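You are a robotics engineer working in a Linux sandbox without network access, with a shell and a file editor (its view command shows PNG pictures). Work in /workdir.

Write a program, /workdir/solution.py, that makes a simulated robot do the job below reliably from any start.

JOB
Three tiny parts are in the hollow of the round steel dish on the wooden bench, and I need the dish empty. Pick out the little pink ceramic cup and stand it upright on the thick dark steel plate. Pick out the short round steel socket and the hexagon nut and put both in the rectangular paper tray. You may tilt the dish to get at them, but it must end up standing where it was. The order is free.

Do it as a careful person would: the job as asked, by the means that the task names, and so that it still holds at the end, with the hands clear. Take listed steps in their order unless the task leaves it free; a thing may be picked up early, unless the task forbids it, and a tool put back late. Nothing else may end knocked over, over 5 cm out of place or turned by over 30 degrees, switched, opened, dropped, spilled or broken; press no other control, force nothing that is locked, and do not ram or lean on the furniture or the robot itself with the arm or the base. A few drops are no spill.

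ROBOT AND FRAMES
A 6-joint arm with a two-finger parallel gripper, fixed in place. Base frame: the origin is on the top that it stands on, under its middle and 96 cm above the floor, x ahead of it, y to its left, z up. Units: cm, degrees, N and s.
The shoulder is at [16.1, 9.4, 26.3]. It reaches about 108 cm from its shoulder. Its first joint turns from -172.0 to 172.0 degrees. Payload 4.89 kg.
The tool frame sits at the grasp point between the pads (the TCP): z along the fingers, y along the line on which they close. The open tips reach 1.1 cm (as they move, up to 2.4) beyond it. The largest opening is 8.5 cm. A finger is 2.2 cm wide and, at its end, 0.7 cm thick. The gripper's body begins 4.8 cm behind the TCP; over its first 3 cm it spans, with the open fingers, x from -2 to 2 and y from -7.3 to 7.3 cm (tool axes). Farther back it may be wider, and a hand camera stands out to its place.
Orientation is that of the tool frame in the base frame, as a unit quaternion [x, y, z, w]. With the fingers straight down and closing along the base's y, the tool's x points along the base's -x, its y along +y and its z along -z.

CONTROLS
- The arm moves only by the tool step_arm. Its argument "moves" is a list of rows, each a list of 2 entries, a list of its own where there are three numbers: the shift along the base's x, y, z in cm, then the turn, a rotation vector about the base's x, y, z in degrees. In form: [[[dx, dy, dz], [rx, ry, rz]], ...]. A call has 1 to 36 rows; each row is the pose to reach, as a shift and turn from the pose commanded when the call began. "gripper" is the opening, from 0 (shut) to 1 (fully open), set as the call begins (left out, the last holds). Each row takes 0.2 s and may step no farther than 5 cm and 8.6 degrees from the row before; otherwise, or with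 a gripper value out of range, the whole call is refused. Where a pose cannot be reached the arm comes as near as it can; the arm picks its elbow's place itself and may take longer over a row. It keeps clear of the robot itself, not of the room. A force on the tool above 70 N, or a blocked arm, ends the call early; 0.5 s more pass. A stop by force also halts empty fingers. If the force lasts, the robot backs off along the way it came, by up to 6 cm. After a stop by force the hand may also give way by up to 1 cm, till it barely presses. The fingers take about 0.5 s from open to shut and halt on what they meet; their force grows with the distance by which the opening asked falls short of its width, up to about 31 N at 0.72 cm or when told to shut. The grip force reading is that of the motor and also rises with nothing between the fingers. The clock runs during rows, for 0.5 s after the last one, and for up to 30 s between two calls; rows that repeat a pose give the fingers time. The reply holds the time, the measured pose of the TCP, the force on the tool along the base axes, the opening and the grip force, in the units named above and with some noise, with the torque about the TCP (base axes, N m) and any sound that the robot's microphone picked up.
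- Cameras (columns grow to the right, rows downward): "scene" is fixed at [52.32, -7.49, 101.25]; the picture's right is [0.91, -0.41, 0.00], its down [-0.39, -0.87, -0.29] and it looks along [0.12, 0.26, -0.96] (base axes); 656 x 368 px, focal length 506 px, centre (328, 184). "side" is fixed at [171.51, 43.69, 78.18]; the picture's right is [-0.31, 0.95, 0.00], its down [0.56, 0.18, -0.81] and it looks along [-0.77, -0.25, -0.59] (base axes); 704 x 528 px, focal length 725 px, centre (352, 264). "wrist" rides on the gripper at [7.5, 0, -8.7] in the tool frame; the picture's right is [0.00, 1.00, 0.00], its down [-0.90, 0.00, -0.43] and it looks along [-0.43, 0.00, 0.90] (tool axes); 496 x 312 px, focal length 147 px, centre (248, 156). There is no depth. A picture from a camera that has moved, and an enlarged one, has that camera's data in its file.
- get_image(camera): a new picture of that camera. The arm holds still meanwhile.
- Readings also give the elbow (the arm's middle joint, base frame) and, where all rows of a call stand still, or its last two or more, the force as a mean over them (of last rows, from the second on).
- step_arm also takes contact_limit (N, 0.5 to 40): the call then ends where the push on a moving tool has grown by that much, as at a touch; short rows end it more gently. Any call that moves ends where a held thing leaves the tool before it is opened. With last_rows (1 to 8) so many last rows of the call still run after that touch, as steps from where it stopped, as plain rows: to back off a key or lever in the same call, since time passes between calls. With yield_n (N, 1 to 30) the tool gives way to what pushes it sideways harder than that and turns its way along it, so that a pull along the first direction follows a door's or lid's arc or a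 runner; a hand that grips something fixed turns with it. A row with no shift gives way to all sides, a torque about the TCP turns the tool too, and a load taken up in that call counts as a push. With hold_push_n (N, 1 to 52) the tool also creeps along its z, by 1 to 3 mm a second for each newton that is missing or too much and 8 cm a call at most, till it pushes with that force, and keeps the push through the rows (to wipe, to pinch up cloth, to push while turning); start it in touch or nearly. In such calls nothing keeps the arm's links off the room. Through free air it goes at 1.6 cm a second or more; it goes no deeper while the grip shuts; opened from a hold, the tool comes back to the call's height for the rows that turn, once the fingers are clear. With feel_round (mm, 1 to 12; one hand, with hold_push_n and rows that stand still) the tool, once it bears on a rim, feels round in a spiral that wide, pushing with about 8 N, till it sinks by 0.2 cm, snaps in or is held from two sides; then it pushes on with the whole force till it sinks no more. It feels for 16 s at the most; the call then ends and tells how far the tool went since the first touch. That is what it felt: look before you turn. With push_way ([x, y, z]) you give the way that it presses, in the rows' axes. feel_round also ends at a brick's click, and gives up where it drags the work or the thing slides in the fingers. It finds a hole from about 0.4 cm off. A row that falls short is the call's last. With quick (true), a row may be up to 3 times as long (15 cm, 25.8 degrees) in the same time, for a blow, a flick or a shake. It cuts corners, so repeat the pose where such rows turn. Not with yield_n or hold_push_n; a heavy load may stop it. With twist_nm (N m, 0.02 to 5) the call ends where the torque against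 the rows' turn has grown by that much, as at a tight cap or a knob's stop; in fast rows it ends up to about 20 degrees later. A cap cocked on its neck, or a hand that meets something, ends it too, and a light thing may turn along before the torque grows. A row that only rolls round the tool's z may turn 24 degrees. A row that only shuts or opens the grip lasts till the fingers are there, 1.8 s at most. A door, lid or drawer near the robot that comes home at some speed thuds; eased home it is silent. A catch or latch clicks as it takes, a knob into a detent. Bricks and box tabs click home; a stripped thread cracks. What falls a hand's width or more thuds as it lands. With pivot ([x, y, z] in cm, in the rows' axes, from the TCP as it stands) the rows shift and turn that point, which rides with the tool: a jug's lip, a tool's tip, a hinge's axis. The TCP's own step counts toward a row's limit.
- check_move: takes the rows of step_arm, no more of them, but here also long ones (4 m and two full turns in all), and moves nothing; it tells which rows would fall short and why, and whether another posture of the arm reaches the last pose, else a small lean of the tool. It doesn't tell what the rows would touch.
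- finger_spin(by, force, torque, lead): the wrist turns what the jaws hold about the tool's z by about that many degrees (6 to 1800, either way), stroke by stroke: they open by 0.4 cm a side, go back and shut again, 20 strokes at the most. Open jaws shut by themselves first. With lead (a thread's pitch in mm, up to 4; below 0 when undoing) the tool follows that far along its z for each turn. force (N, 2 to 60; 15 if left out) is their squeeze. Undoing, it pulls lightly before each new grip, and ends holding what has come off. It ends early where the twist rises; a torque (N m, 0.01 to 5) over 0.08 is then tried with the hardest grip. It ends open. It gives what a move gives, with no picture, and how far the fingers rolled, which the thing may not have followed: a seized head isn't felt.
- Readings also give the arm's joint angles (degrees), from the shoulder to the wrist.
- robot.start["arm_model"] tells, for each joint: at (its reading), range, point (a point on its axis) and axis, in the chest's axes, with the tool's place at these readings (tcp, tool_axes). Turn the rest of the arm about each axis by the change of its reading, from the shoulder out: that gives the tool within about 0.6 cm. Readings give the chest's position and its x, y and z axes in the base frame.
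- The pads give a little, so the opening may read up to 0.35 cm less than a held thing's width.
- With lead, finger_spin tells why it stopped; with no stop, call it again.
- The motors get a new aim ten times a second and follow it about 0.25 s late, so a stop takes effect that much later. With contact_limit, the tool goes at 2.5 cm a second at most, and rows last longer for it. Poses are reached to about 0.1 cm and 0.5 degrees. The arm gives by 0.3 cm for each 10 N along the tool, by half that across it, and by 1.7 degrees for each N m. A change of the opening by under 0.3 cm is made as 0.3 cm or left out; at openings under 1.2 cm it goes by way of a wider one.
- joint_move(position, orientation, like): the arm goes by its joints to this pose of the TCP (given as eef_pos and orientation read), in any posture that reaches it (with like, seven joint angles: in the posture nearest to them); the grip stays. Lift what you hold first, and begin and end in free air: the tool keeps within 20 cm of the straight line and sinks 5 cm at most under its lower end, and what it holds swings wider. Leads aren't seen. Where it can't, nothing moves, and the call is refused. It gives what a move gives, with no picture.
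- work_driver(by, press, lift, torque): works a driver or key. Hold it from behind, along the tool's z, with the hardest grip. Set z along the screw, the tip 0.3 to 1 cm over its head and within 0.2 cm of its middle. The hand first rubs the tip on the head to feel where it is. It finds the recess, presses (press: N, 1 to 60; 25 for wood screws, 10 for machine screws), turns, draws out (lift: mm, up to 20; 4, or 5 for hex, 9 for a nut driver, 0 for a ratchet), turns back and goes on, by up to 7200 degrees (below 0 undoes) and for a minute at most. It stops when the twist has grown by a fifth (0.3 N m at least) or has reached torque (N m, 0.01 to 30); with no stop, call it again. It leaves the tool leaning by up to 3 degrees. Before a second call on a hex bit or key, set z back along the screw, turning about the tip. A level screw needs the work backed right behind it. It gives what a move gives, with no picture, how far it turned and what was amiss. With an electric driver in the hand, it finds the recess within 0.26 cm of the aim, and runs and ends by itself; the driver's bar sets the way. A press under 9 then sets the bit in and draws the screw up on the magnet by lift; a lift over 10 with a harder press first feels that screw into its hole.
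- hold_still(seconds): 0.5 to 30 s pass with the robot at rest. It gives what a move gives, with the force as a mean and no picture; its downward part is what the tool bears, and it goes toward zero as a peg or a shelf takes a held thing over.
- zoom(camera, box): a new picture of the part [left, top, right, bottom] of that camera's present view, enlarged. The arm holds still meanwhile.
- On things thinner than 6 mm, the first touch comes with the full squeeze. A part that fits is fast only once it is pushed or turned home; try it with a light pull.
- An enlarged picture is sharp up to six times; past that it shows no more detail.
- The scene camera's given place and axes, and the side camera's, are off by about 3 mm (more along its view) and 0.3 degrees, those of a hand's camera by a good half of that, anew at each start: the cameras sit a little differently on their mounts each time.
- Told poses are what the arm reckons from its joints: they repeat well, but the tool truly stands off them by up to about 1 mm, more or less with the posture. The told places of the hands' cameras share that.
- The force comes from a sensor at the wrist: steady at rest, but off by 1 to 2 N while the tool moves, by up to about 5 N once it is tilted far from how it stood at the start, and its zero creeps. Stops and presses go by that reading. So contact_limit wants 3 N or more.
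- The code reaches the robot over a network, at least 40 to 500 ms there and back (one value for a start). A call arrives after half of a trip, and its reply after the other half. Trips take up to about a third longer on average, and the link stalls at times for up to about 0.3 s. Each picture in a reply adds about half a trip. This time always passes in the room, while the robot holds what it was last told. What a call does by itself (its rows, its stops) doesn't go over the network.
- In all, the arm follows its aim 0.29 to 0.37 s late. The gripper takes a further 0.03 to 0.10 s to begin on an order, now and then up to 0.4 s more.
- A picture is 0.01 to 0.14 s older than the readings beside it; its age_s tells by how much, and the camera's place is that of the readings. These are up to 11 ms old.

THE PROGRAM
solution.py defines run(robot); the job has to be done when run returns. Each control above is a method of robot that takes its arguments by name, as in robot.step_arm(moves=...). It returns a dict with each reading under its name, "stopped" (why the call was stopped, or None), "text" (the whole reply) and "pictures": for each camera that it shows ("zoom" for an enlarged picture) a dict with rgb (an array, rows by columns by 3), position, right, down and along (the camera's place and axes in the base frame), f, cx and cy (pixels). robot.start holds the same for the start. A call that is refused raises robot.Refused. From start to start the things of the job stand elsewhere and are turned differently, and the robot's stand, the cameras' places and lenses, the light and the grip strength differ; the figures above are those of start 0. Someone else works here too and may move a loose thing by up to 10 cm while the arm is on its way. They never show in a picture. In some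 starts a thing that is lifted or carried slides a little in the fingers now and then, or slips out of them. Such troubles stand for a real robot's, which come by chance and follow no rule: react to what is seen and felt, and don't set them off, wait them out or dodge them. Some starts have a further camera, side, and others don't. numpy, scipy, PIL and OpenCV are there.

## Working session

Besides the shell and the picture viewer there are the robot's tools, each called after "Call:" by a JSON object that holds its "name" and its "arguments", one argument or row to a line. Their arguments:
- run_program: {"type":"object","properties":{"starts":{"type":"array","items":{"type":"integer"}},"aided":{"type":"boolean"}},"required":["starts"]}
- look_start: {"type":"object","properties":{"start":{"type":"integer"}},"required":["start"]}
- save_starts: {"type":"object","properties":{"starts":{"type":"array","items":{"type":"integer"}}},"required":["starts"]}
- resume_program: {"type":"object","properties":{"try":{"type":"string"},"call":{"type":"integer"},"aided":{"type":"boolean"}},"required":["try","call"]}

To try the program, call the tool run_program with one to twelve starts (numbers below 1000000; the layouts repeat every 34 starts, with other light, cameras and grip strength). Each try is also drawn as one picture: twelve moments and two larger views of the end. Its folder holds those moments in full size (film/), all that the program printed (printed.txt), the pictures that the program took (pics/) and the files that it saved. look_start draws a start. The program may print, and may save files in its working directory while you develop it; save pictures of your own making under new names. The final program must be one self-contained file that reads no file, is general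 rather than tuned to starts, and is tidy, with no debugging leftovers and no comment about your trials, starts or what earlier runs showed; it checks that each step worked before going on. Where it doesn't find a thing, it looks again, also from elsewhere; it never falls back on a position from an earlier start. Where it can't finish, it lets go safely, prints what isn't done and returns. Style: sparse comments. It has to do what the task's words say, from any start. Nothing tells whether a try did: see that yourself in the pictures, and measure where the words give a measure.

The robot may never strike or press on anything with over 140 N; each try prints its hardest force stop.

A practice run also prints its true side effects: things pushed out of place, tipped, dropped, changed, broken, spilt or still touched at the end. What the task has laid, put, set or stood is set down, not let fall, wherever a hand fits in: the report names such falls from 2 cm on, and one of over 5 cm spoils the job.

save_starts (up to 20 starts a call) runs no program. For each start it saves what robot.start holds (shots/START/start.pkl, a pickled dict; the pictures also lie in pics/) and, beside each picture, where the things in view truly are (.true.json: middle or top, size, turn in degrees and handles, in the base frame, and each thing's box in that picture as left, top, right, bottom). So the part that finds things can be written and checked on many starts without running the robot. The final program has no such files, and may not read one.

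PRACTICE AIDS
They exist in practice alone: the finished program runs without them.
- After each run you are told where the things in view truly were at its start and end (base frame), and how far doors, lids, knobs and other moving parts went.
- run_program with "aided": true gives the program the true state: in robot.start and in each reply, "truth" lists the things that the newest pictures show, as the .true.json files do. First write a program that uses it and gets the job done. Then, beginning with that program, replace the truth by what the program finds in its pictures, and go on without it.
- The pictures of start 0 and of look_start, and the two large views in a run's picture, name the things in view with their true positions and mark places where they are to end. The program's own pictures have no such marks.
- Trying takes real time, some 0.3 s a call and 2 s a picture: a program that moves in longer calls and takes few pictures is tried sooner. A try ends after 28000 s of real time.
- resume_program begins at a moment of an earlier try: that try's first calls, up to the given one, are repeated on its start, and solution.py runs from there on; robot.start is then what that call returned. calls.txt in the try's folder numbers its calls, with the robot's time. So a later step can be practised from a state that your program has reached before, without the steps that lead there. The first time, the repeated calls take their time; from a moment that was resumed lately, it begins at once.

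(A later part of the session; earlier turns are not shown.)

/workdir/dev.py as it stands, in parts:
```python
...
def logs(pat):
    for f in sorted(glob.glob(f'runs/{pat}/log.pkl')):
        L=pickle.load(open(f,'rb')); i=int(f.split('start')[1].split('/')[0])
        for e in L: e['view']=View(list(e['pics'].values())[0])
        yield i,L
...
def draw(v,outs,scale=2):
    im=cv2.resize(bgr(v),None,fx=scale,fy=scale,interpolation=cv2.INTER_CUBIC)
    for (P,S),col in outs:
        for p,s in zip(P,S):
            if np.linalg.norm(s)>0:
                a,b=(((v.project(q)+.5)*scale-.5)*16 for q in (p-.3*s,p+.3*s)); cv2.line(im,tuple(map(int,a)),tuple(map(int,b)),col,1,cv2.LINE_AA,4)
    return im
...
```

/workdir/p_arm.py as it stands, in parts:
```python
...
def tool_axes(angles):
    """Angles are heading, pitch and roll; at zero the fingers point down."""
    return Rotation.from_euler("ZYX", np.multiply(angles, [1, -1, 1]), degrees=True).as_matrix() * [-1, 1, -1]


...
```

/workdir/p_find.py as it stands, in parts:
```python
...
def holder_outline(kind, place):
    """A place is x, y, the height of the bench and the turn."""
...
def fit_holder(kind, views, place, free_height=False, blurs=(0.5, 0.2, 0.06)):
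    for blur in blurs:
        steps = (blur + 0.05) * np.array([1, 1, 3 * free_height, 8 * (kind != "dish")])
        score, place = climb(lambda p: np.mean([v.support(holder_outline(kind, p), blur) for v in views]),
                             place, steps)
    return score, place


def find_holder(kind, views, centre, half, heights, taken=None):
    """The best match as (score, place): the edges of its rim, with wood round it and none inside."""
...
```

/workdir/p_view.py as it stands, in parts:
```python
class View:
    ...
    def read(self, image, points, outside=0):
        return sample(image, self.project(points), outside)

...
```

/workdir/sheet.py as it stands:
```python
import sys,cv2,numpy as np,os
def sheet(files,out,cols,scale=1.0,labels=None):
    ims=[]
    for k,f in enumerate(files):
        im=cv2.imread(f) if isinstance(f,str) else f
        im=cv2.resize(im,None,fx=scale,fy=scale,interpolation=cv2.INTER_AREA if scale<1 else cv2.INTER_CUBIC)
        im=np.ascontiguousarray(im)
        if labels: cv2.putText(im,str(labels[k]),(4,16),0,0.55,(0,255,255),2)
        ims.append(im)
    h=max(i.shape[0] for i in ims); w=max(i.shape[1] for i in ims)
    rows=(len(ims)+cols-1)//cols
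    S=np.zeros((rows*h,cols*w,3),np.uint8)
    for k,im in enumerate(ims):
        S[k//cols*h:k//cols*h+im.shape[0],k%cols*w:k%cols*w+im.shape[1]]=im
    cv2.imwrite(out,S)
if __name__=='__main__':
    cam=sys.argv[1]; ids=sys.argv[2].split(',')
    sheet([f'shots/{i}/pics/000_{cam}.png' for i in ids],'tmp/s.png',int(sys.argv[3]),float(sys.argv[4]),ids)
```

```bash
cd /workdir && cat t_spy.py; cat dev.py | head -60; ls runs/021_start324
```

```text
import pickle,sys,time,traceback
LOG=[];OUT=open('trace.txt','w')
NAME={'cup':'ceramic nozzle','socket':'socket','nut':'nut'}
def log(*a): print(*a,file=OUT,flush=True)
def both(*a): log(*a); print(*a)
class Spy:
    def __init__(s,r): s.r=r; s.start=r.start; s.Refused=r.Refused; s.T={t['name']:t for t in r.start.get('truth',[])}; s.rel=None; s.job=None; s.n=0; s.rng=np.random.default_rng(int(r.start['pictures']['scene']['rgb'].sum()))
    def __getattr__(s,n):
        def f(**kw):
            fr=sys._getframe(1); tag=[]
            while fr and fr.f_code.co_name not in ('work','transfer'): tag.append(fr.f_code.co_name); fr=fr.f_back
            tag='/'.join(t for t in tag[::-1] if t not in ('g','go','reach','move','rest','picture')); held=s.job.hold and NAME[s.job.hold.kind]
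            r=None
            if n=='step_arm' and held and DROP.get(s.job.hold.kind) and tag.startswith('put/approach') and len(kw['moves'])>4:
                DROP[s.job.hold.kind]-=1; M=kw['moves']; k=int(s.rng.integers(1,len(M)-1)); both('DROP',held,k,len(M))
                s.r.step_arm(moves=M[:k]); p0,r0=np.array(M[k-1][0]),Rotation.from_rotvec(M[k-1][1],degrees=True)
                s.r.step_arm(moves=[[(np.array(m[0])-p0).tolist(),(Rotation.from_rotvec(m[1],degrees=True)*r0.inv()).as_rotvec(degrees=True).tolist()] for m in M[k:k+3]],gripper=(s.job.hold.width+.5)/8.5)
                r=s.r.step_arm(moves=[[[0,0,0],[0,0,0]]]*6,gripper=0); r['stopped']='dropped'
            if r is None: r=getattr(s.r,n)(**kw)
            s.n+=1
            if n=='check_move':
                if 'fall short' in r['text']: log('  check_move short',tag,r['text'][:150].replace('\n',' '))
                return r
            for t in r.get('truth',[]):
                o=s.T.get(t['name'])
                if o and 'size' in t and t['name']!=held and np.linalg.norm(np.array(o['centre'])-t['centre'])>.4:
                    m=f"MOVED {t['name']} {o['centre']} -> {t['centre']} tilt {t['tilt']} in {tag} tcp {r.get('eef_pos')}"; log(m); print(m[:120])
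                s.T[t['name']]=t
            if n=='step_arm':
                rel=None
                if held and held in s.T:
                    rel=Rotation.from_quat(r['orientation']).inv().apply(np.array(s.T[held]['centre'])-r['eef_pos']).round(2)
                    if s.rel is not None and 'grip' not in tag and np.linalg.norm(rel-s.rel)>.35: both('SLIDE',held,tag,s.rel,rel,'at',s.T[held]['centre'],'tilt',s.T[held]['tilt'],'w',r['grip_width'])
                s.rel=rel
                extra=[l for l in r['text'].split('\n')[11:] if 'chest' not in l and 'joints allow' not in l and 'stopped' not in l]
                ang=(Rotation.from_matrix(Rotation.from_quat(r['orientation']).as_matrix()*[-1,1,-1]).as_euler('ZYX',degrees=True)*[1,-1,1]).round()
                log(s.n,r['time'],tag,r['eef_pos'],ang,r['force'],r['grip_width'],(r['stopped'] or '')[:90],extra or '',rel if rel is not None else '',s.T[held]['tilt'] if held in s.T else '')
                if any(w in r['text'] for w in ('blocked','leant','thud')): print('!!',tag,r['stopped'],extra)
            if r.get('pictures'):
                log(s.n,'pic',len(LOG),tag); LOG.append(dict(tag=tag,pics=r['pictures'],truth=dict(s.T),pose=s.job.arm.pose,width=s.job.arm.width,err=s.job.lens_error,hold=s.job.hold and dict(vars(s.job.hold)),z=s.job.bench.z))
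            return r
        return f
def _short(r):
    if isinstance(r,Part): return f'{r.kind}({r.score:.2f} {r.foot.round(2)} y{r.yaw:.0f} {"L" if r.lying else "U"})'
    if isinstance(r,dict): return {k:_short(v) for k,v in r.items()}
    if isinstance(r,(tuple,list)): return [_short(v) for v in r]
    if isinstance(r,np.ndarray): return r.round(2).tolist()
    return round(float(r),2) if isinstance(r,(float,np.floating)) else r if isinstance(r,(str,bool,type(None))) else '.'
def _logged(f,name,only=None):
    def g(*a,**k):
        t=time.process_time(); r=f(*a,**k)
        if not only or sys._getframe(1).f_code.co_name in only: log('   >',name,[x for x in a if isinstance(x,str)] or '',_short(r),'%.1fs'%(time.process_time()-t))
        return r
    return g
Bench.new_spots=_logged(Bench.new_spots,'new_spots')
for _n in ('find_jug','lens_error','find_bench','candidates'): globals()[_n]=_logged(globals()[_n],_n)
fit_part=_logged(fit_part,'fit_part',('close_in',)); best=_logged(best,'best',('track','find_dish','find','measure_hold')); fit_holder=_logged(fit_holder,'fit_holder',('find',))
for _n in ('track','inspect','approach','measure_hold','scan'): setattr(Job,_n,_logged(getattr(Job,_n),_n))
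_init=Job.__init__
def _init2(self,robot): robot.job=self; _init(self,robot)
Job.__init__=_init2
_run=run
def run(robot):
    try: _run(Spy(robot))
    except Exception: print(traceback.format_exc()[-900:])
    finally: pickle.dump(LOG,open('log.pkl','wb')); OUT.close()
import pickle,glob,json,os,time
import numpy as np
for f in ('p_arm.py','p_view.py','p_find.py','p_part.py','p_job.py'):
    if os.path.exists(f): exec(compile(open(f).read(),f,'exec'))
from sheet import sheet
NZ='ceramic nozzle'; PL='thick steel plate'; TR='paper tray'; DI='steel parts dish'
def shot(i):
    s=pickle.load(open(f'shots/{i}/start.pkl','rb'));T={}
    for f in glob.glob(f'shots/{i}/pics/*.true.json'):
        for t in json.load(open(f))['things']: T[t['name']]=t
    y=T['nut']['yaw']; z0=round(T['nut']['foot_top_z'][0]-1.4,1)
    d=np.array(T[NZ]['centre'])+3*unit(y)-2*unit(y+90)
    tr=dict(dish=np.r_[d[:2],z0,0],plate=np.r_[T[PL]['centre'][:2],z0,T[PL]['yaw']],tray=np.r_[T[TR]['centre'][:2],z0,T[TR]['yaw']])
    return s,T,tr
def logs(pat):
    for f in sorted(glob.glob(f'runs/{pat}/log.pkl')):
        L=pickle.load(open(f,'rb')); i=int(f.split('start')[1].split('/')[0])
        for e in L: e['view']=View(list(e['pics'].values())[0])
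        yield i,L
def bgr(v): return np.ascontiguousarray(v.rgb[...,::-1]).clip(0,255).astype(np.uint8)
def gray(a): return cv2.cvtColor((np.clip(a,0,1)*255).astype(np.uint8),cv2.COLOR_GRAY2BGR)

NAME={'cup':NZ,'socket':'socket','nut':'nut'}
def clogs(pat):
    for i,L in logs(pat):
        e=L[0]; sc,err=lens_error(e['view'],e['pose'][:3],tool_axes(e['pose'][3:]))
        for e in L:
            if 'scene' not in e['pics'] and e['tag']!='end': e['view'].eye+=tool_axes(e['pose'][3:])@err
        yield i,L
def draw(v,outs,scale=2):
    im=cv2.resize(bgr(v),None,fx=scale,fy=scale,interpolation=cv2.INTER_CUBIC)
    for (P,S),col in outs:
        for p,s in zip(P,S):
            if np.linalg.norm(s)>0:
                a,b=(((v.project(q)+.5)*scale-.5)*16 for q in (p-.3*s,p+.3*s)); cv2.line(im,tuple(map(int,a)),tuple(map(int,b)),col,1,cv2.LINE_AA,4)
    return im
from PIL import Image
def scene0(d):
    j=json.load(open(d+'/pics/000_scene.json')); j['rgb']=np.array(Image.open(d+'/pics/000_scene.png').convert('RGB')); return j
def jugtruth(T):
    y=T['nut']['yaw']; d=np.array(T[NZ]['centre'])+3*unit(y)-2*unit(y+90); return d+35*unit(y)-4.4*unit(y+90)
calls.txt
film
film.png
log.pkl
pics
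printed.txt
solution.py
trace.txt
```

```bash
cd /workdir && for r in 324 331; do echo == $r; cat runs/021_start$r/printed.txt | cut -c1-200 | head -30; grep -n "fit_holder\|> best\|find_bench\|find_jug\|> track" runs/021_start$r/trace.txt | cut -c1-260 | head -30; grep -c "check_move short" runs/021_start$r/trace.txt;  grep "check_move short" runs/021_start$r/trace.txt | cut -c1-220 | uniq -c | head; done
```

```text
== 324
DROP ceramic nozzle 1 29
SLIDE ceramic nozzle put/approach [-0.04 -0.07  0.62] [3.19 3.39 8.32] at [56.1, -16.4, 2.3] tilt 90 w 0.0
The cup: it slipped from the fingers.
MOVED measuring jug [23.3, -10.6, 7.3] -> [22.9, -10.6, 7.3] tilt 0 in pick/close_in tcp [63.74, -0.95, 2.91]
The nut: it slipped from the fingers.
The cup: there is no room for the fingers.
The cup: there is no room for the fingers.
The cup: there is no room for the fingers.
The cup: there is no room for the fingers.
The cup: there is no room for the fingers.
Not in place: cup.
1:   > best  [0.63, [57.43, -14.81, 1.38, 0.0]] 1.8s
2:   > find_bench  [[[[0.0, 1.0, 0.0], 28.79], [[-1.0, 0.0, 0.0], 22.29], [[-0.0, -1.0, 0.0], 32.01], [[1.0, -0.0, 0.0], 83.43]], [[[0.0, 1.0, 0.0], 28.79]]] 0.1s
3:   > find_jug  [0.41, [21.83, -10.41, 1.38]] 0.1s
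15:   > best  [0.62, [58.23, -14.95, 0.15, 0.0]] 0.3s
16:   > find_bench  [[[[0.0, 1.0, 0.0], 29.05], [[-1.0, 0.0, 0.0], 21.37], [[-0.0, -1.0, 0.0], 32.15], [[1.0, -0.0, 0.0], 84.23]], [[[0.0, 1.0, 0.0], 29.05]]] 0.2s
17:   > find_jug  [0.43, [21.83, -10.55, 0.15]] 0.2s
18:   > best  [0.54, [78.14, -14.82, 0.15, 151.55]] 3.2s
23:   > fit_holder ['tray'] [0.67, [78.39, -14.64, 0.15, 151.68]] 0.1s
24:   > find_bench  [[[[0.0, 1.0, 0.0], 29.05], [[-1.0, 0.0, 0.0], 20.97], [[-0.0, -1.0, 0.0], 32.15], [[1.0, -0.0, 0.0], 84.23]], [[[0.0, 1.0, 0.0], 29.05]]] 0.3s
25:   > find_jug  [0.43, [21.83, -10.55, 0.15]] 0.5s
26:   > best  [0.73, [18.77, -27.32, 0.15, 18.52]] 6.7s
32:   > fit_holder ['plate'] [0.73, [19.3, -27.64, 0.15, 18.62]] 0.1s
33:   > find_bench  [[[[0.0, 1.0, 0.0], 29.45], [[-1.0, 0.0, 0.0], 21.37], [[-0.0, -1.0, 0.0], 32.15], [[1.0, -0.0, 0.0], 84.23]], [[[0.0, 1.0, 0.0], 29.45]]] 0.5s
34:   > find_jug  [0.53, [21.83, -10.55, 0.15]] 0.8s
38:   > best  [0.59, [58.2, -15.03, 0.15, 0.0]] 0.0s
39:   > track ['dish'] 0.09 0.2s
43:   > best  [0.54, [58.24, -14.97, 0.15, 0.0]] 0.1s
44:   > track ['dish'] 0.07 0.4s
61:   > best  [0.47, [0.28, -0.04, 1.8]] 0.3s
71:   > best  [0.58, [58.21, -15.05, 0.15, 0.0]] 0.0s
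72:   > track ['dish'] 0.08 0.1s
76:   > best  [0.54, [58.23, -14.98, 0.15, 0.0]] 0.1s
77:   > track ['dish'] 0.07 0.4s
98:   > best  [0.31, [0.29, 0.05, 0.02]] 0.3s
145:   > best  [0.39, [0.52, -0.04, -3.25]] 0.2s
151:   > best  [0.49, [-0.0, -0.04, -2.32]] 0.2s
154:   > best  [0.41, [4.64, -12.81, 0.15, 0.08]] 0.1s
155:   > track ['plate'] 21.78 0.7s
209:   > best  [0.6, [58.29, -14.89, 0.15, 0.0]] 0.0s
210:   > track ['dish'] 0.11 0.2s
40
      1   check_move short put/approach/can_pass would fall short: row 4, 5, 6, 7 (row 4: the arm would meet the robot's body; short by 2.1 cm and 3.0 degrees; no clear posture reaches the last pose 
      1   check_move short put/approach/can_pass would fall short: row 3, 4, 5, 6, 7 (row 3: the arm would meet the robot's body; short by 1.0 cm and 1.0 degrees; no clear posture reaches the last po
      1   check_move short put/approach/can_pass would fall short: row 5, 6, 7, 8 (row 5: the arm would meet the robot's body; short by 2.9 cm and 4.0 degrees; no clear posture reaches the last pose 
      1   check_move short put/approach/can_pass would fall short: row 4, 5, 6, 7, 8, 9 (row 4: the arm would meet the robot's body; short by 0.4 cm and 1.0 degrees; no clear posture reaches the last
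      1   check_move short put/approach/can_pass would fall short: row 3, 4, 5, 6 (row 3: the arm would meet the robot's body; short by 0.8 cm and 1.0 degrees; no clear posture reaches the last pose 
      1   check_move short put/approach/can_pass would fall short: row 3, 4, 5, 6 (row 3: the arm would meet the robot's body; short by 4.7 cm and 5.0 degrees; no clear posture reaches the last pose 
      1   check_move short put/approach/can_pass would fall short: row 6, 7, 8, 9, 10, 11 (row 6: the arm would meet the robot's body; short by 0.4 cm and 1.0 degrees; no clear posture reaches the la
      1   check_move short put/approach/can_pass would fall short: row 2, 3, 4 (row 2: the arm would meet the robot's body; short by 2.8 cm and 1.0 degrees; no clear posture reaches the last pose fro
      1   check_move short put/approach/can_pass would fall short: row 6, 7, 8, 9, 10, 11, 12 (row 6: the arm would meet the robot's body; short by 2.4 cm and 5.0 degrees; no clear posture reaches th
      1   check_move short put/approach/can_pass would fall short: row 6, 7, 8, 9 (row 6: the arm would meet the robot's body; short by 3.5 cm and 6.0 degrees; no clear posture reaches the last pose 
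== 331
DROP ceramic nozzle 7 11
SLIDE ceramic nozzle put/approach [0.04 0.11 0.47] [5.29 5.88 9.51] at [90.7, 15.6, -7.1] tilt 90 w 0.0
The cup: it slipped from the fingers.
The cup: it is not seen where it was.
The cup: there is no room for the fingers.
The cup: there is no room for the fingers.
The cup: there is no room for the fingers.
The cup: there is no room for the fingers.
Not in place: cup.
1:   > best  [0.68, [81.22, 14.58, -5.61, 0.0]] 1.8s
2:   > find_bench  [[[[0.0, 1.0, 0.0], 31.78], [[-1.0, 0.0, 0.0], -40.82], [[-0.0, -1.0, 0.0], 26.62], [[1.0, -0.0, 0.0], 142.82]], [[[-0.0, -1.0, 0.0], 26.62]]] 0.1s
3:   > find_jug  [0.57, [116.82, 10.18, -5.61]] 0.1s
15:   > best  [0.62, [81.98, 14.82, -8.04, 0.0]] 0.3s
16:   > find_bench  [[[[0.0, 1.0, 0.0], 32.02], [[-1.0, 0.0, 0.0], -40.58], [[-0.0, -1.0, 0.0], 29.18], [[1.0, -0.0, 0.0], 147.58]], [[[-0.0, -1.0, 0.0], 29.18]]] 0.2s
17:   > find_jug  [0.56, [118.38, 10.42, -8.04]] 0.3s
18:   > best  [0.67, [58.48, 22.17, -8.04, 35.95]] 3.4s
23:   > fit_holder ['tray'] [0.71, [58.82, 21.74, -8.04, 35.34]] 0.1s
24:   > find_bench  [[[[0.0, 1.0, 0.0], 32.02], [[-1.0, 0.0, 0.0], -40.38], [[-0.0, -1.0, 0.0], 29.18], [[1.0, -0.0, 0.0], 159.98]], [[[-0.0, -1.0, 0.0], 29.18]]] 0.4s
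25:   > find_jug  [0.56, [118.38, 10.42, -8.04]] 0.5s
26:   > best  [0.82, [98.99, 9.91, -8.04, 72.29]] 6.6s
31:   > fit_holder ['plate'] [0.71, [99.1, 9.62, -8.04, 71.86]] 0.1s
32:   > find_bench  [[[[0.0, 1.0, 0.0], 32.27], [[-1.0, 0.0, 0.0], -40.27], [[-0.0, -1.0, 0.0], 28.61], [[1.0, -0.0, 0.0], 161.14]], [[[-0.0, -1.0, 0.0], 28.61]]] 0.6s
33:   > find_jug  [0.56, [118.38, 10.42, -8.04]] 0.7s
37:   > best  [0.59, [82.02, 14.78, -8.04, 0.0]] 0.0s
38:   > track ['dish'] 0.06 0.2s
42:   > best  [0.52, [82.02, 14.84, -8.04, 0.0]] 0.1s
43:   > track ['dish'] 0.06 0.4s
60:   > best  [0.38, [0.25, 0.06, 0.81]] 0.3s
70:   > best  [0.46, [99.23, 9.74, -8.04, 71.97]] 0.1s
71:   > track ['plate'] 0.18 0.6s
75:   > best  [0.42, [99.24, 9.7, -8.04, 72.13]] 0.3s
76:   > track ['plate'] 0.05 1.4s
82:   > best  [0.59, [82.02, 14.8, -8.04, 0.0]] 0.0s
83:   > track ['dish'] 0.04 0.2s
87:   > best  [0.53, [82.01, 14.85, -8.04, 0.0]] 0.0s
88:   > track ['dish'] 0.05 0.2s
169:   > best  [0.45, [0.21, 0.04, 1.08]] 0.3s
183:   > best  [0.6, [82.04, 14.8, -8.04, 0.0]] 0.0s
184:   > track ['dish'] 0.06 0.2s
0
```

```bash
cd /workdir && sed -n 140,175p runs/021_start324/trace.txt | cut -c1-200; echo; sed -n 160,260p runs/021_start331/trace.txt | grep -v "look" | cut -c1-220
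```

```text
91 167.4 pick/close_in [63.74, -0.95, 2.91] [-4. 40. -0.] [-0.7, 0.2, 0.1] 3.29    
92 168.9 pick/grip [63.74, -0.95, 2.91] [-4. 40. -0.] [-0.7, 0.2, 0.1] 1.77    
93 171.1 pick [65.71, -1.11, 3.21] [-4. 40. -0.] [-1.6, 0.7, 0.3] 1.77   [ 1.1  -0.05  2.09] 92
94 173.6 pick/rise [65.7, -1.11, 10.62] [-4. 40. -0.] [-1.4, 0.1, 0.0] 1.77   [ 1.1  -0.05  2.11] 92
95 pic 25 pick/measure_hold
   > best  [0.39, [0.52, -0.04, -3.25]] 0.2s
   > measure_hold  0.52 0.3s
97 181.2 put/approach [29.93, -31.99, 10.68] [-54. -34.   0.] [-0.3, 0.4, 0.0] 1.77   [1.03 0.01 2.22] 19
98 183.8 put/approach [21.19, -32.23, 10.64] [-64. -50.   0.] [-0.6, -0.1, 0.2] 1.77   [1.09 0.02 2.15] 2
   > approach  [21.13, -32.19, 4.19, -64.84, -50.23, 0.0] 0.1s
99 pic 26 put/measure_hold
   > best  [0.49, [-0.0, -0.04, -2.32]] 0.2s
   > measure_hold  0.0 0.3s
100 pic 27 put
   > best  [0.41, [4.64, -12.81, 0.15, 0.08]] 0.1s
   > track ['plate'] 21.78 0.7s
  check_move short put/approach/can_pass would fall short: row 4, 5, 6, 7 (row 4: the arm would meet the robot's body; short by 2.1 cm and 3.0 degrees; no clear posture reaches the last pose 
  check_move short put/approach/can_pass would fall short: row 3, 4, 5, 6, 7 (row 3: the arm would meet the robot's body; short by 1.0 cm and 1.0 degrees; no clear posture reaches the last po
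  check_move short put/approach/can_pass would fall short: row 5, 6, 7, 8 (row 5: the arm would meet the robot's body; short by 2.9 cm and 4.0 degrees; no clear posture reaches the last pose 
  check_move short put/approach/can_pass would fall short: row 4, 5, 6, 7, 8, 9 (row 4: the arm would meet the robot's body; short by 0.4 cm and 1.0 degrees; no clear posture reaches the last
  check_move short put/approach/can_pass would fall short: row 3, 4, 5, 6 (row 3: the arm would meet the robot's body; short by 0.8 cm and 1.0 degrees; no clear posture reaches the last pose 
  check_move short put/approach/can_pass would fall short: row 3, 4, 5, 6 (row 3: the arm would meet the robot's body; short by 4.7 cm and 5.0 degrees; no clear posture reaches the last pose 
  check_move short put/approach/can_pass would fall short: row 6, 7, 8, 9, 10, 11 (row 6: the arm would meet the robot's body; short by 0.4 cm and 1.0 degrees; no clear posture reaches the la
  check_move short put/approach/can_pass would fall short: row 2, 3, 4 (row 2: the arm would meet the robot's body; short by 2.8 cm and 1.0 degrees; no clear posture reaches the last pose fro
  check_move short put/approach/can_pass would fall short: row 6, 7, 8, 9, 10, 11, 12 (row 6: the arm would meet the robot's body; short by 2.4 cm and 5.0 degrees; no clear posture reaches th
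  check_move short put/approach/can_pass would fall short: row 6, 7, 8, 9 (row 6: the arm would meet the robot's body; short by 3.5 cm and 6.0 degrees; no clear posture reaches the last pose 
  check_move short put/approach/can_pass would fall short: row 5, 6, 7, 8, 9, 10 (row 5: the arm would meet the robot's body; short by 2.0 cm and 3.0 degrees; no clear posture reaches the las
  check_move short put/approach/can_pass would fall short: row 3, 4, 5 (row 3: the arm would meet the robot's body; short by 4.4 cm and 5.0 degrees; no clear posture reaches the last pose fro
  check_move short put/approach/can_pass would fall short: row 7, 8, 9, 10, 11, 12 (row 7: the arm would meet the robot's body; short by 2.4 cm and 6.0 degrees; no clear posture reaches the l
  check_move short put/approach/can_pass would fall short: row 2, 3, 4 (row 2: the arm would meet the robot's body; short by 2.5 cm and 1.0 degrees; no clear posture reaches the last pose fro
  check_move short put/approach/can_pass would fall short: row 6, 7, 8, 9, 10, 11, 12, 13 (row 6: the arm would meet the robot's body; short by 0.5 cm and 1.0 degrees; no clear posture reache
  check_move short put/approach/can_pass would fall short: row 2, 3, 4, 5 (row 2: the arm would meet the robot's body; short by 1.0 cm and 1.0 degrees; no clear posture reaches the last pose 
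  check_move short put/approach/can_pass would fall short: row 6, 7, 8, 9, 10 (row 6: the arm would meet the robot's body; short by 2.3 cm and 5.0 degrees; no clear posture reaches the last p
  check_move short put/approach/can_pass would fall short: row 2, 3, 4 (row 2: the arm would meet the robot's body; short by 3.0 cm and 0.0 degrees; no clear posture reaches the last pose fro
  check_move short put/approach/can_pass would fall short: row 5, 6, 7, 8, 9, 10 (row 5: the arm would meet the robot's body; short by 2.9 cm and 5.0 degrees; no clear posture reaches the las
  check_move short put/approach/can_pass would fall short: row 2, 3, 4, 5 (row 2: the arm would meet the robot's body; short by 1.6 cm and 0.0 degrees; no clear posture reaches the last pose 

   > fit_part  cup(0.17 [90.54 15.38 -8.04] y117 L) 0.1s
106 192.9 pick/close_in [93.22, 16.71, -5.45] [26.  0. -0.] [-0.4, 0.0, -0.2] 5.64    
107 pic 31 pick/close_in
   > fit_part  cup(0.07 [90.6  15.4  -8.04] y114 L) 0.1s
108 195.6 pick/close_in [91.46, 15.8, -5.38] [26. -0. -0.] [0.1, -0.1, -0.2] 5.64    
109 197.8 pick/grip [91.45, 15.81, -5.34] [26. -0. -0.] [0.1, 0.0, -0.3] 4.68    
110 200.2 pick [93.29, 16.73, -5.12] [26. -0. -0.] [-0.4, -0.3, -0.3] 4.68   [0.81 0.14 1.68] 91
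111 202.7 pick/rise [93.3, 16.67, 2.54] [26. -0. -0.] [-0.2, -0.2, -0.9] 4.68   [0.83 0.11 1.74] 91
112 pic 32 pick/measure_hold
   > best  [0.45, [0.21, 0.04, 1.08]] 0.3s
   > measure_hold  0.0 0.4s
   > approach  None 0.0s
114 209.2 put/approach [64.18, 7.95, 2.5] [-81.   0.   0.] [0.1, -0.4, -0.4] 4.68   [ 0.97 -0.04  1.8 ] 90
   > approach  [64.15, 7.96, -5.33, -81.32, 0.0, 0.0] 0.2s
115 212.8 put/set_down [64.16, 7.98, -3.29] [-81.  -0.  -0.] [-0.5, -0.1, -0.4] 4.68   [ 0.93 -0.02  1.71] 91
116 216.2 put/set_down/lower_and_open [64.17, 7.96, -5.36] [-81.  -0.  -0.] [-0.2, -0.3, 0.4] 4.68 stopped in row 13: the force on the tool changed by as much as was asked; the commanded po  [0.94 0.08 1.74] 91
117 217.6 put/set_down/lower_and_open [64.16, 7.96, -5.25] [-81.  -0.  -0.] [-0.3, -0.1, -0.4] 4.68   [0.94 0.09 1.75] 91
118 219.1 put/set_down/lower_and_open/grip [64.07, 7.99, -5.25] [-81.  -0.  -0.] [-0.3, 0.0, -0.3] 5.84   [0.69 0.14 1.85] 90
119 221.7 put/set_down/withdraw/rise [64.11, 8.0, 2.44] [-81.  -0.  -0.] [-0.3, -0.1, -0.6] 5.84    
120 223.2 put/set_down/withdraw/grip [64.11, 8.01, 2.43] [-81.  -0.  -0.] [-0.1, 0.1, -0.8] 8.53    
   > approach  [86.21, 11.6, 6.26, 11.06, 0.0, 0.0] 0.3s
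   > best  [0.6, [82.04, 14.8, -8.04, 0.0]] 0.0s
   > track ['dish'] 0.06 0.2s
   > approach  [84.71, 19.39, 6.26, 11.02, 0.0, 0.0] 0.2s
   > best  [0.52, [82.03, 14.86, -8.04, 0.0]] 0.1s
   > track ['dish'] 0.06 0.4s
   > candidates ['socket'] ['socket(0.35 [84.98 14.84 -6.64] y31 U)', 'socket(0.13 [79.95 11.98 -6.64] y21 U)', 'socket(0.14 [83.74 15.   -6.64] y108 L)', 'socket(0.12 [79.53 11.3  -6.64] y51 L)'] 1.3s
   > candidates ['nut'] ['nut(0.41 [80.03 11.93 -6.64] y29 U)', 'nut(0.16 [85.09 14.8  -6.64] y55 U)', 'nut(0.16 [85.64 14.97 -6.64] y5 L)', 'nut(0.13 [80.15 11.81 -6.64] y99 L)'] 1.7s
   > inspect ['dish'] {'nut': 'nut(0.41 [80.03 11.93 -6.64] y29 U)', 'socket': 'socket(0.35 [84.98 14.84 -6.64] y31 U)'} 5.1s
127 237.9 pick/grip [84.69, 19.34, 6.23] [11.  0. -0.] [-0.2, -0.2, -0.5] 3.36    
129 240.5 pick/approach [84.98, 14.8, 2.42] [10. -0.  0.] [-0.4, 0.0, -0.6] 3.36    
   > approach ['socket'] [84.98, 14.84, -3.92, 370.58, 0.0, 0.0] 0.6s
130 242.5 pick/close_in [84.99, 14.83, 0.31] [11.  0. -0.] [-0.2, -0.2, -0.2] 3.36    
131 pic 35 pick/close_in
   > fit_part  socket(0.44 [84.93 14.87 -6.64] y28 U) 0.1s
132 245.9 pick/close_in [84.93, 14.96, -3.92] [11. -0.  0.] [-0.3, -0.4, -0.2] 3.36    
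133 pic 36 pick/close_in
   > fit_part  socket(0.41 [84.86 14.85 -6.64] y31 U) 0.1s
134 248.0 pick/grip [84.94, 14.95, -3.91] [11. -0.  0.] [-0.2, -0.3, 0.1] 1.81    
135 250.4 pick/rise [84.95, 14.95, 2.4] [11. -0.  0.] [-0.4, -0.2, -1.2] 1.81   [-0.18  0.12  1.3 ] 0
136 pic 37 pick/measure_hold
   > best  [0.37, [0.23, -0.06, 0.34]] 0.4s
   > measure_hold  0.0 0.6s
138 256.4 put/approach [59.87, 20.31, 2.49] [-55.  -0.  -0.] [0.0, 0.0, -0.7] 1.81   [-0.03  0.02  1.29] 0
   > approach  [59.85, 20.29, -4.91, 305.34, -0.33, 0.0] 0.8s
139 pic 38 put/measure_hold
   > best  [0.39, [0.19, -0.02, 0.54]] 0.3s
   > measure_hold  0.0 0.4s
140 pic 39 put
   > best  [0.46, [58.79, 22.28, -8.04, 35.48]] 0.2s
   > track ['tray'] 0.55 0.8s
142 261.2 put/approach [59.8, 20.83, 2.48] [-55.   0.   0.] [0.0, -0.1, -0.6] 1.81   [-0.08  0.06  1.28] 1
   > approach  [59.82, 20.83, -4.91, 305.48, -0.33, 0.0] 0.9s
143 pic 40 put/measure_hold
   > best  [0.39, [0.2, -0.01, 0.73]] 0.4s
   > measure_hold  0.0 0.5s
144 pic 41 put
   > best  [0.45, [58.81, 22.31, -8.04, 35.67]] 0.2s
   > track ['tray'] 0.04 0.9s
145 266.9 put/set_down [59.89, 20.8, -2.78] [-55.  -1.   0.] [0.0, -0.3, -0.3] 1.81   [-0.08  0.09  1.32] 1
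146 270.2 put/set_down/lower_and_open [59.85, 20.84, -4.85] [-55.  -1.   0.] [-0.2, -0.1, 0.7] 1.81 stopped in row 13: the force on the tool changed by as much as was asked; the commanded po  [-0.08  0.01  1.35] 1
147 271.6 put/set_down/lower_and_open [59.84, 20.82, -4.77] [-55.  -1.   0.] [-0.2, -0.1, -0.5] 1.81   [-0.07  0.03  1.33] 1
148 273.1 put/set_down/lower_and_open/grip [59.84, 20.83, -4.78] [-54.  -1.   0.] [-0.3, -0.3, -0.1] 2.93   [-0.08  0.03  1.42] 0
149 275.6 put/set_down/withdraw/rise [59.85, 20.82, 2.51] [-54.  -1.   0.] [-0.3, 0.0, -0.7] 2.93    
150 277.4 put/set_down/withdraw/grip [59.85, 20.82, 2.5] [-54.  -1.   0.] [-0.1, -0.2, -0.8] 8.53    
   > approach  [63.59, 19.98, 6.26, 22.9, 0.0, 0.0] 0.4s
   > best  [0.59, [58.86, 22.02, -8.04, 35.56]] 0.1s
   > track ['tray'] 0.3 0.7s
   > approach  [60.55, 27.06, 6.26, 22.62, 0.0, 0.0] 0.2s
   > best  [0.5, [58.88, 22.02, -8.04, 35.68]] 0.2s
   > track ['tray'] 0.02 0.9s
   > candidates ['socket'] ['socket(0.42 [59.88 20.71 -7.64] y23 U)', 'socket(0.06 [60.3  27.27 -7.64] y-11 U)', 'socket(0.16 [59.83 21.22 -7.64] y127 L)', 'socket(0.15 [60.58 20.06 -7.64] y114 L)'] 0.8s
   > inspect ['tray'] {'socket': 'socket(0.42 [59.88 20.71 -7.64] y23 U)'} 4.8s
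   > approach  [84.7, 19.45, 6.26, 11.06, 0.0, 0.0] 0.2s
   > best  [0.57, [81.97, 14.94, -8.04, 0.0]] 0.1s
   > track ['dish'] 0.1 0.2s
   > approach  [86.18, 11.69, 6.26, 11.13, 0.0, 0.0] 0.3s
   > best  [0.5, [82.02, 14.84, -8.04, 0.0]] 0.1s
   > track ['dish'] 0.11 0.3s
   > candidates ['nut'] ['nut(0.37 [80.01 11.91 -6.64] y29 U)', 'nut(0.03 [80.5   9.68 -6.64] y47 U)', 'nut(0.10 [79.58 11.89 -6.64] y0 L)', 'nut(0.09 [78.96 19.79 -6.64] y114 L)'] 1.6s
   > inspect ['dish'] {'nut': 'nut(0.37 [80.01 11.91 -6.64] y29 U)'} 4.0s
163 301.6 pick/grip [86.19, 11.73, 6.26] [11.  0.  0.] [0.1, 0.0, -0.4] 3.28    
165 305.3 pick/approach [80.0, 11.92, 2.5] [59. -0.  0.] [0.1, -0.1, -0.3] 3.28    
   > approach ['nut'] [80.01, 11.91, -4.05, 58.88, 0.0, 0.0] 0.4s
166 308.2 pick/close_in [80.02, 11.93, -1.91] [59. -0.  0.] [-0.2, -0.1, -0.2] 3.28    
167 pic 46 pick/close_in
   > fit_part  nut(0.34 [80.04 11.79 -6.64] y29 U) 0.1s
168 310.7 pick/close_in [80.06, 11.88, -4.1] [59. -0.  0.] [-0.1, -0.3, -0.1] 3.28    
169 pic 47 pick/close_in
```

View /workdir/runs/021_start324/film.png

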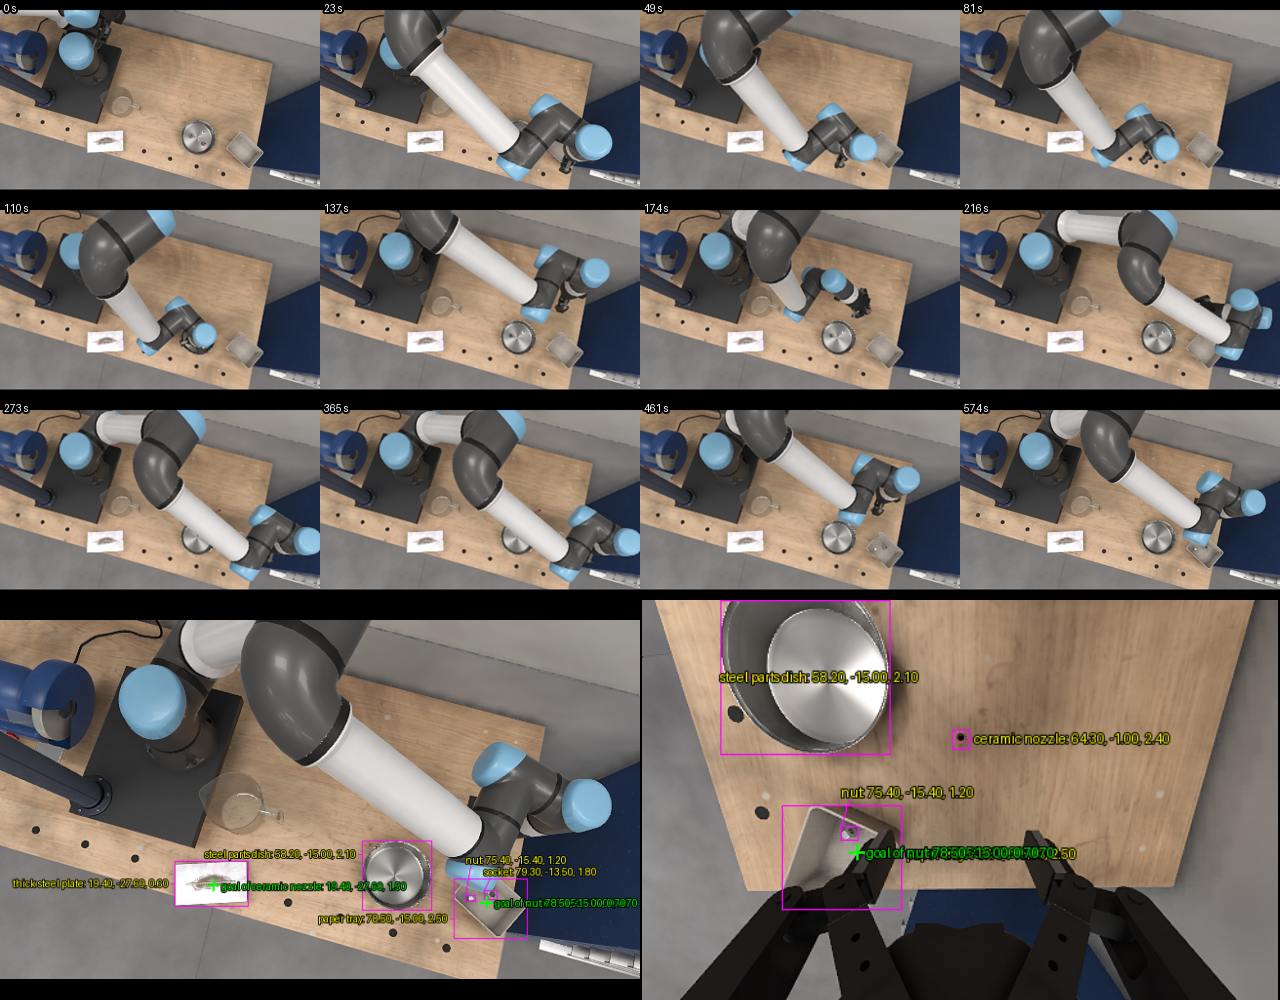

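```bash
cd /workdir && sed -n 260,420p runs/021_start331/trace.txt | grep -v "look\|> best\|> track" | cut -c1-220 | tail -62 | head -50; python - <<'E'
exec(open('dev.py').read())
for i,L in logs('021_start324'):
    last=None
    for k,e in enumerate(L):
        j=e['truth'].get('measuring jug')
        if j and j['centre']!=last: print(k,e['tag'],j['centre'],j.get('yaw'),e['pose'].round(1)); last=j['centre']
E
```

```text
210 385.7 pick/close_in [62.34, 8.42, -5.26] [  9. -45.   0.] [-0.1, -0.7, -1.9] 3.36    
211 pic 58 pick/close_in
   > fit_part  cup(0.46 [63.81  8.62 -8.04] y9 L) 0.1s
212 388.4 pick/close_in [64.18, 8.62, -5.37] [  9. -45.  -0.] [-0.5, -0.4, -2.1] 3.36    
213 389.9 pick/grip [64.18, 8.61, -5.38] [  9. -45.  -0.] [-0.6, -0.4, -2.1] 1.81    
214 392.2 pick [62.26, 8.35, -5.03] [  9. -45.  -0.] [0.2, -0.7, -2.3] 1.81   [-1.07  0.08  1.29] 90
215 394.8 pick/rise [62.26, 8.33, 2.47] [  9. -45.  -0.] [0.2, -0.9, -2.7] 1.81   [-1.08  0.1   1.29] 90
216 pic 59 pick/measure_hold
   > measure_hold  0.0 0.3s
218 400.8 put/approach [100.02, 8.02, 2.48] [30. 45.  0.] [-1.4, 1.1, 0.6] 1.81   [-1.36  0.13  1.34] 1
   > approach  [100.08, 8.04, -4.3, 30.34, 45.04, 0.0] 0.1s
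219 pic 60 put/measure_hold
   > measure_hold  0.0 0.4s
220 pic 61 put
222 406.7 put/approach [100.42, 29.92, 2.44] [17. 45.  0.] [-1.1, 0.9, 0.7] 1.81   [-1.25  0.14  1.3 ] 1
   > approach  [100.34, 29.92, -4.3, 17.6, 45.04, 0.0] 0.1s
223 pic 62 put/measure_hold
   > measure_hold  0.0 0.3s
224 pic 63 put
   > approach  [99.7, 27.88, 15.35, 18.92, 20.0, 0.0] 1.4s
229 417.8 put/approach [100.33, 29.95, 2.52] [18. 45. -0.] [-1.1, 1.1, 0.9] 1.81   [-1.25  0.11  1.28] 1
   > approach  [100.34, 29.92, -4.3, 17.6, 45.04, 0.0] 0.1s
230 pic 65 put/measure_hold
   > measure_hold  0.0 0.4s
231 pic 66 put
   > approach  [99.7, 27.88, 15.35, 18.92, 20.0, 0.0] 1.2s
   > approach  None 0.9s
236 432.7 put/approach [62.34, 4.69, 2.4] [ 5. 45. -0.] [-0.6, 1.1, 0.9] 1.76   [-1.25  0.05  1.39] 1
   > approach  [62.24, 4.69, -5.5, 4.78, 45.04, 0.0] 0.1s
237 436.2 put/set_down [62.21, 4.76, -3.41] [ 5. 45. -0.] [-0.8, 1.0, 1.0] 1.76   [-1.29  0.09  1.4 ] 1
238 439.7 put/set_down/lower_and_open [62.24, 4.75, -5.54] [ 5. 45. -0.] [-1.0, 0.7, 1.3] 1.76 stopped in row 14: the force on the tool changed by as much as was asked; the commanded po  [-1.28  0.    1.36] 1
239 441.0 put/set_down/lower_and_open [62.25, 4.73, -5.44] [ 5. 45. -0.] [-1.1, 0.9, 0.9] 1.76   [-1.28  0.12  1.36] 1
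240 442.6 put/set_down/lower_and_open/grip [62.25, 4.73, -5.44] [ 5. 45. -0.] [-1.2, 1.0, 0.7] 2.88   [-1.21  0.02  1.42] 0
241 445.1 put/set_down/withdraw/rise [62.21, 4.72, 2.47] [ 5. 45. -0.] [-1.0, 1.0, 0.4] 2.88    
242 446.9 put/set_down/withdraw/grip [62.21, 4.72, 2.45] [ 5. 45. -0.] [-1.1, 0.9, 0.6] 8.48    
   > approach  [67.84, 1.2, 12.26, 4.83, 0.0, 0.0] 0.2s
   > approach  [66.75, 14.15, 12.26, 4.83, 0.0, 0.0] 0.1s
   > approach  [74.96, 9.83, 9.97, 4.83, -24.0, 0.0] 0.1s
   > new_spots  [[64.17, 5.1, -8.04], [46.44, -4.53, -8.04], [46.42, 18.39, -8.04], [47.22, -9.66, -8.04]] 0.2s
   > approach  [67.31, 9.39, 6.26, 5.02, 0.0, 0.0] 0.3s
   > approach  [68.01, 1.42, 6.26, 5.02, 0.0, 0.0] 0.2s
   > approach  [63.28, 14.06, 7.7, 5.02, 10.0, 0.0] 0.2s
   > candidates ['cup'] ['cup(0.48 [63.97  4.92 -8.04] y0 U)', 'cup(0.05 [64.77  4.46 -8.04] y0 U)', 'cup(0.11 [64.38  4.6  -8.04] y319 L)', 'cup(0.08 [63.28  5.31 -8.04] y148 L)'] 1.1s
   > scan ['cup'] {'cup': 'cup(0.48 [63.97  4.92 -8.04] y0 U)'} 5.6s
261 471.9 pick/grip [63.27, 14.1, 7.65] [ 5. 10. -0.] [-0.2, 0.0, 0.0] 3.32    
   > approach ['cup'] None 6.8s
262 480.3 pick/grip [63.27, 14.1, 7.65] [ 5. 10. -0.] [-0.2, 0.0, -0.1] 2.6    
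   > approach ['cup'] None 7.1s
263 489.0 let_go/grip [63.27, 14.1, 7.65] [ 5. 10. -0.] [-0.3, 0.0, 0.0] 3.4    
264 490.7 let_go/withdraw/grip [63.27, 14.1, 7.65] [ 5. 10. -0.] [-0.3, 0.1, -0.2] 8.53    
0 survey/find_dish/look [23.3, -10.6, 7.3] 0.0 [ 61.9 -12.   26.7 -16.1  -0.    0. ]
25 pick/measure_hold [22.9, -10.6, 7.3] 0.0 [65.7 -1.1 10.6 -4.2 39.8 -0. ]
```

```bash
cd /workdir && grep -A12 "pic 60 " runs/021_start331/trace.txt | cut -c1-150; cat > t33.py <<'E'
exec(open('dev.py').read())
ims=[]
for pat,k in (('021_start324',27),('021_start331',61)):
    for i,L in logs(pat):
        e=L[k]; v=e['view']; v.eye+=tool_axes(e['pose'][3:])@e['err']; t=e['truth'][PL]
        pl=np.r_[t['centre'][:2],e['z'],t['yaw']]
        print(e['tag'],fit_holder('plate',[v],pl),find_holder('plate',[v],pl,12,[e['z']]))
        im=draw(v,[(holder_outline('plate',pl),(0,255,0))],1); ims.append(cv2.resize(im,(640,int(640*im.shape[0]/im.shape[1]))))
h=max(i.shape[0] for i in ims)
cv2.imwrite('tmp/a.png',np.hstack([np.pad(i,((0,h-i.shape[0]),(0,0),(0,0))) for i in ims]))
E
python t33.py
```

```text
219 pic 60 put/measure_hold
   > best  [0.39, [0.12, -0.01, 2.18]] 0.3s
   > measure_hold  0.0 0.4s
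220 pic 61 put
   > best  [0.42, [102.16, 32.96, -8.04, -2.84]] 0.1s
   > track ['plate'] 27.18 0.6s
222 406.7 put/approach [100.42, 29.92, 2.44] [17. 45.  0.] [-1.1, 0.9, 0.7] 1.81   [-1.25  0.14  1.3 ] 1
   > approach  [100.34, 29.92, -4.3, 17.6, 45.04, 0.0] 0.1s
223 pic 62 put/measure_hold
   > best  [0.38, [0.11, 0.0, 0.41]] 0.2s
   > measure_hold  0.0 0.3s
224 pic 63 put
   > best  [0.26, [100.31, 36.07, -8.04, -0.29]] 0.2s
put (np.float64(0.3850233602612626), array([ 1.94455934e+01, -2.76463449e+01,  1.54696735e-01, -1.61762575e+02])) (np.float64(0.3309052180551816), array([  4.63993352, -12.80868322,   0.15469674,   0.02900908]))
put (np.float64(0.3333910046666742), array([99.38166608,  9.64734655, -8.03560145, 72.199112  ])) (np.float64(0.32223352050993465), array([102.16527076,  32.9560646 ,  -8.03560145,  -2.85943217]))
```

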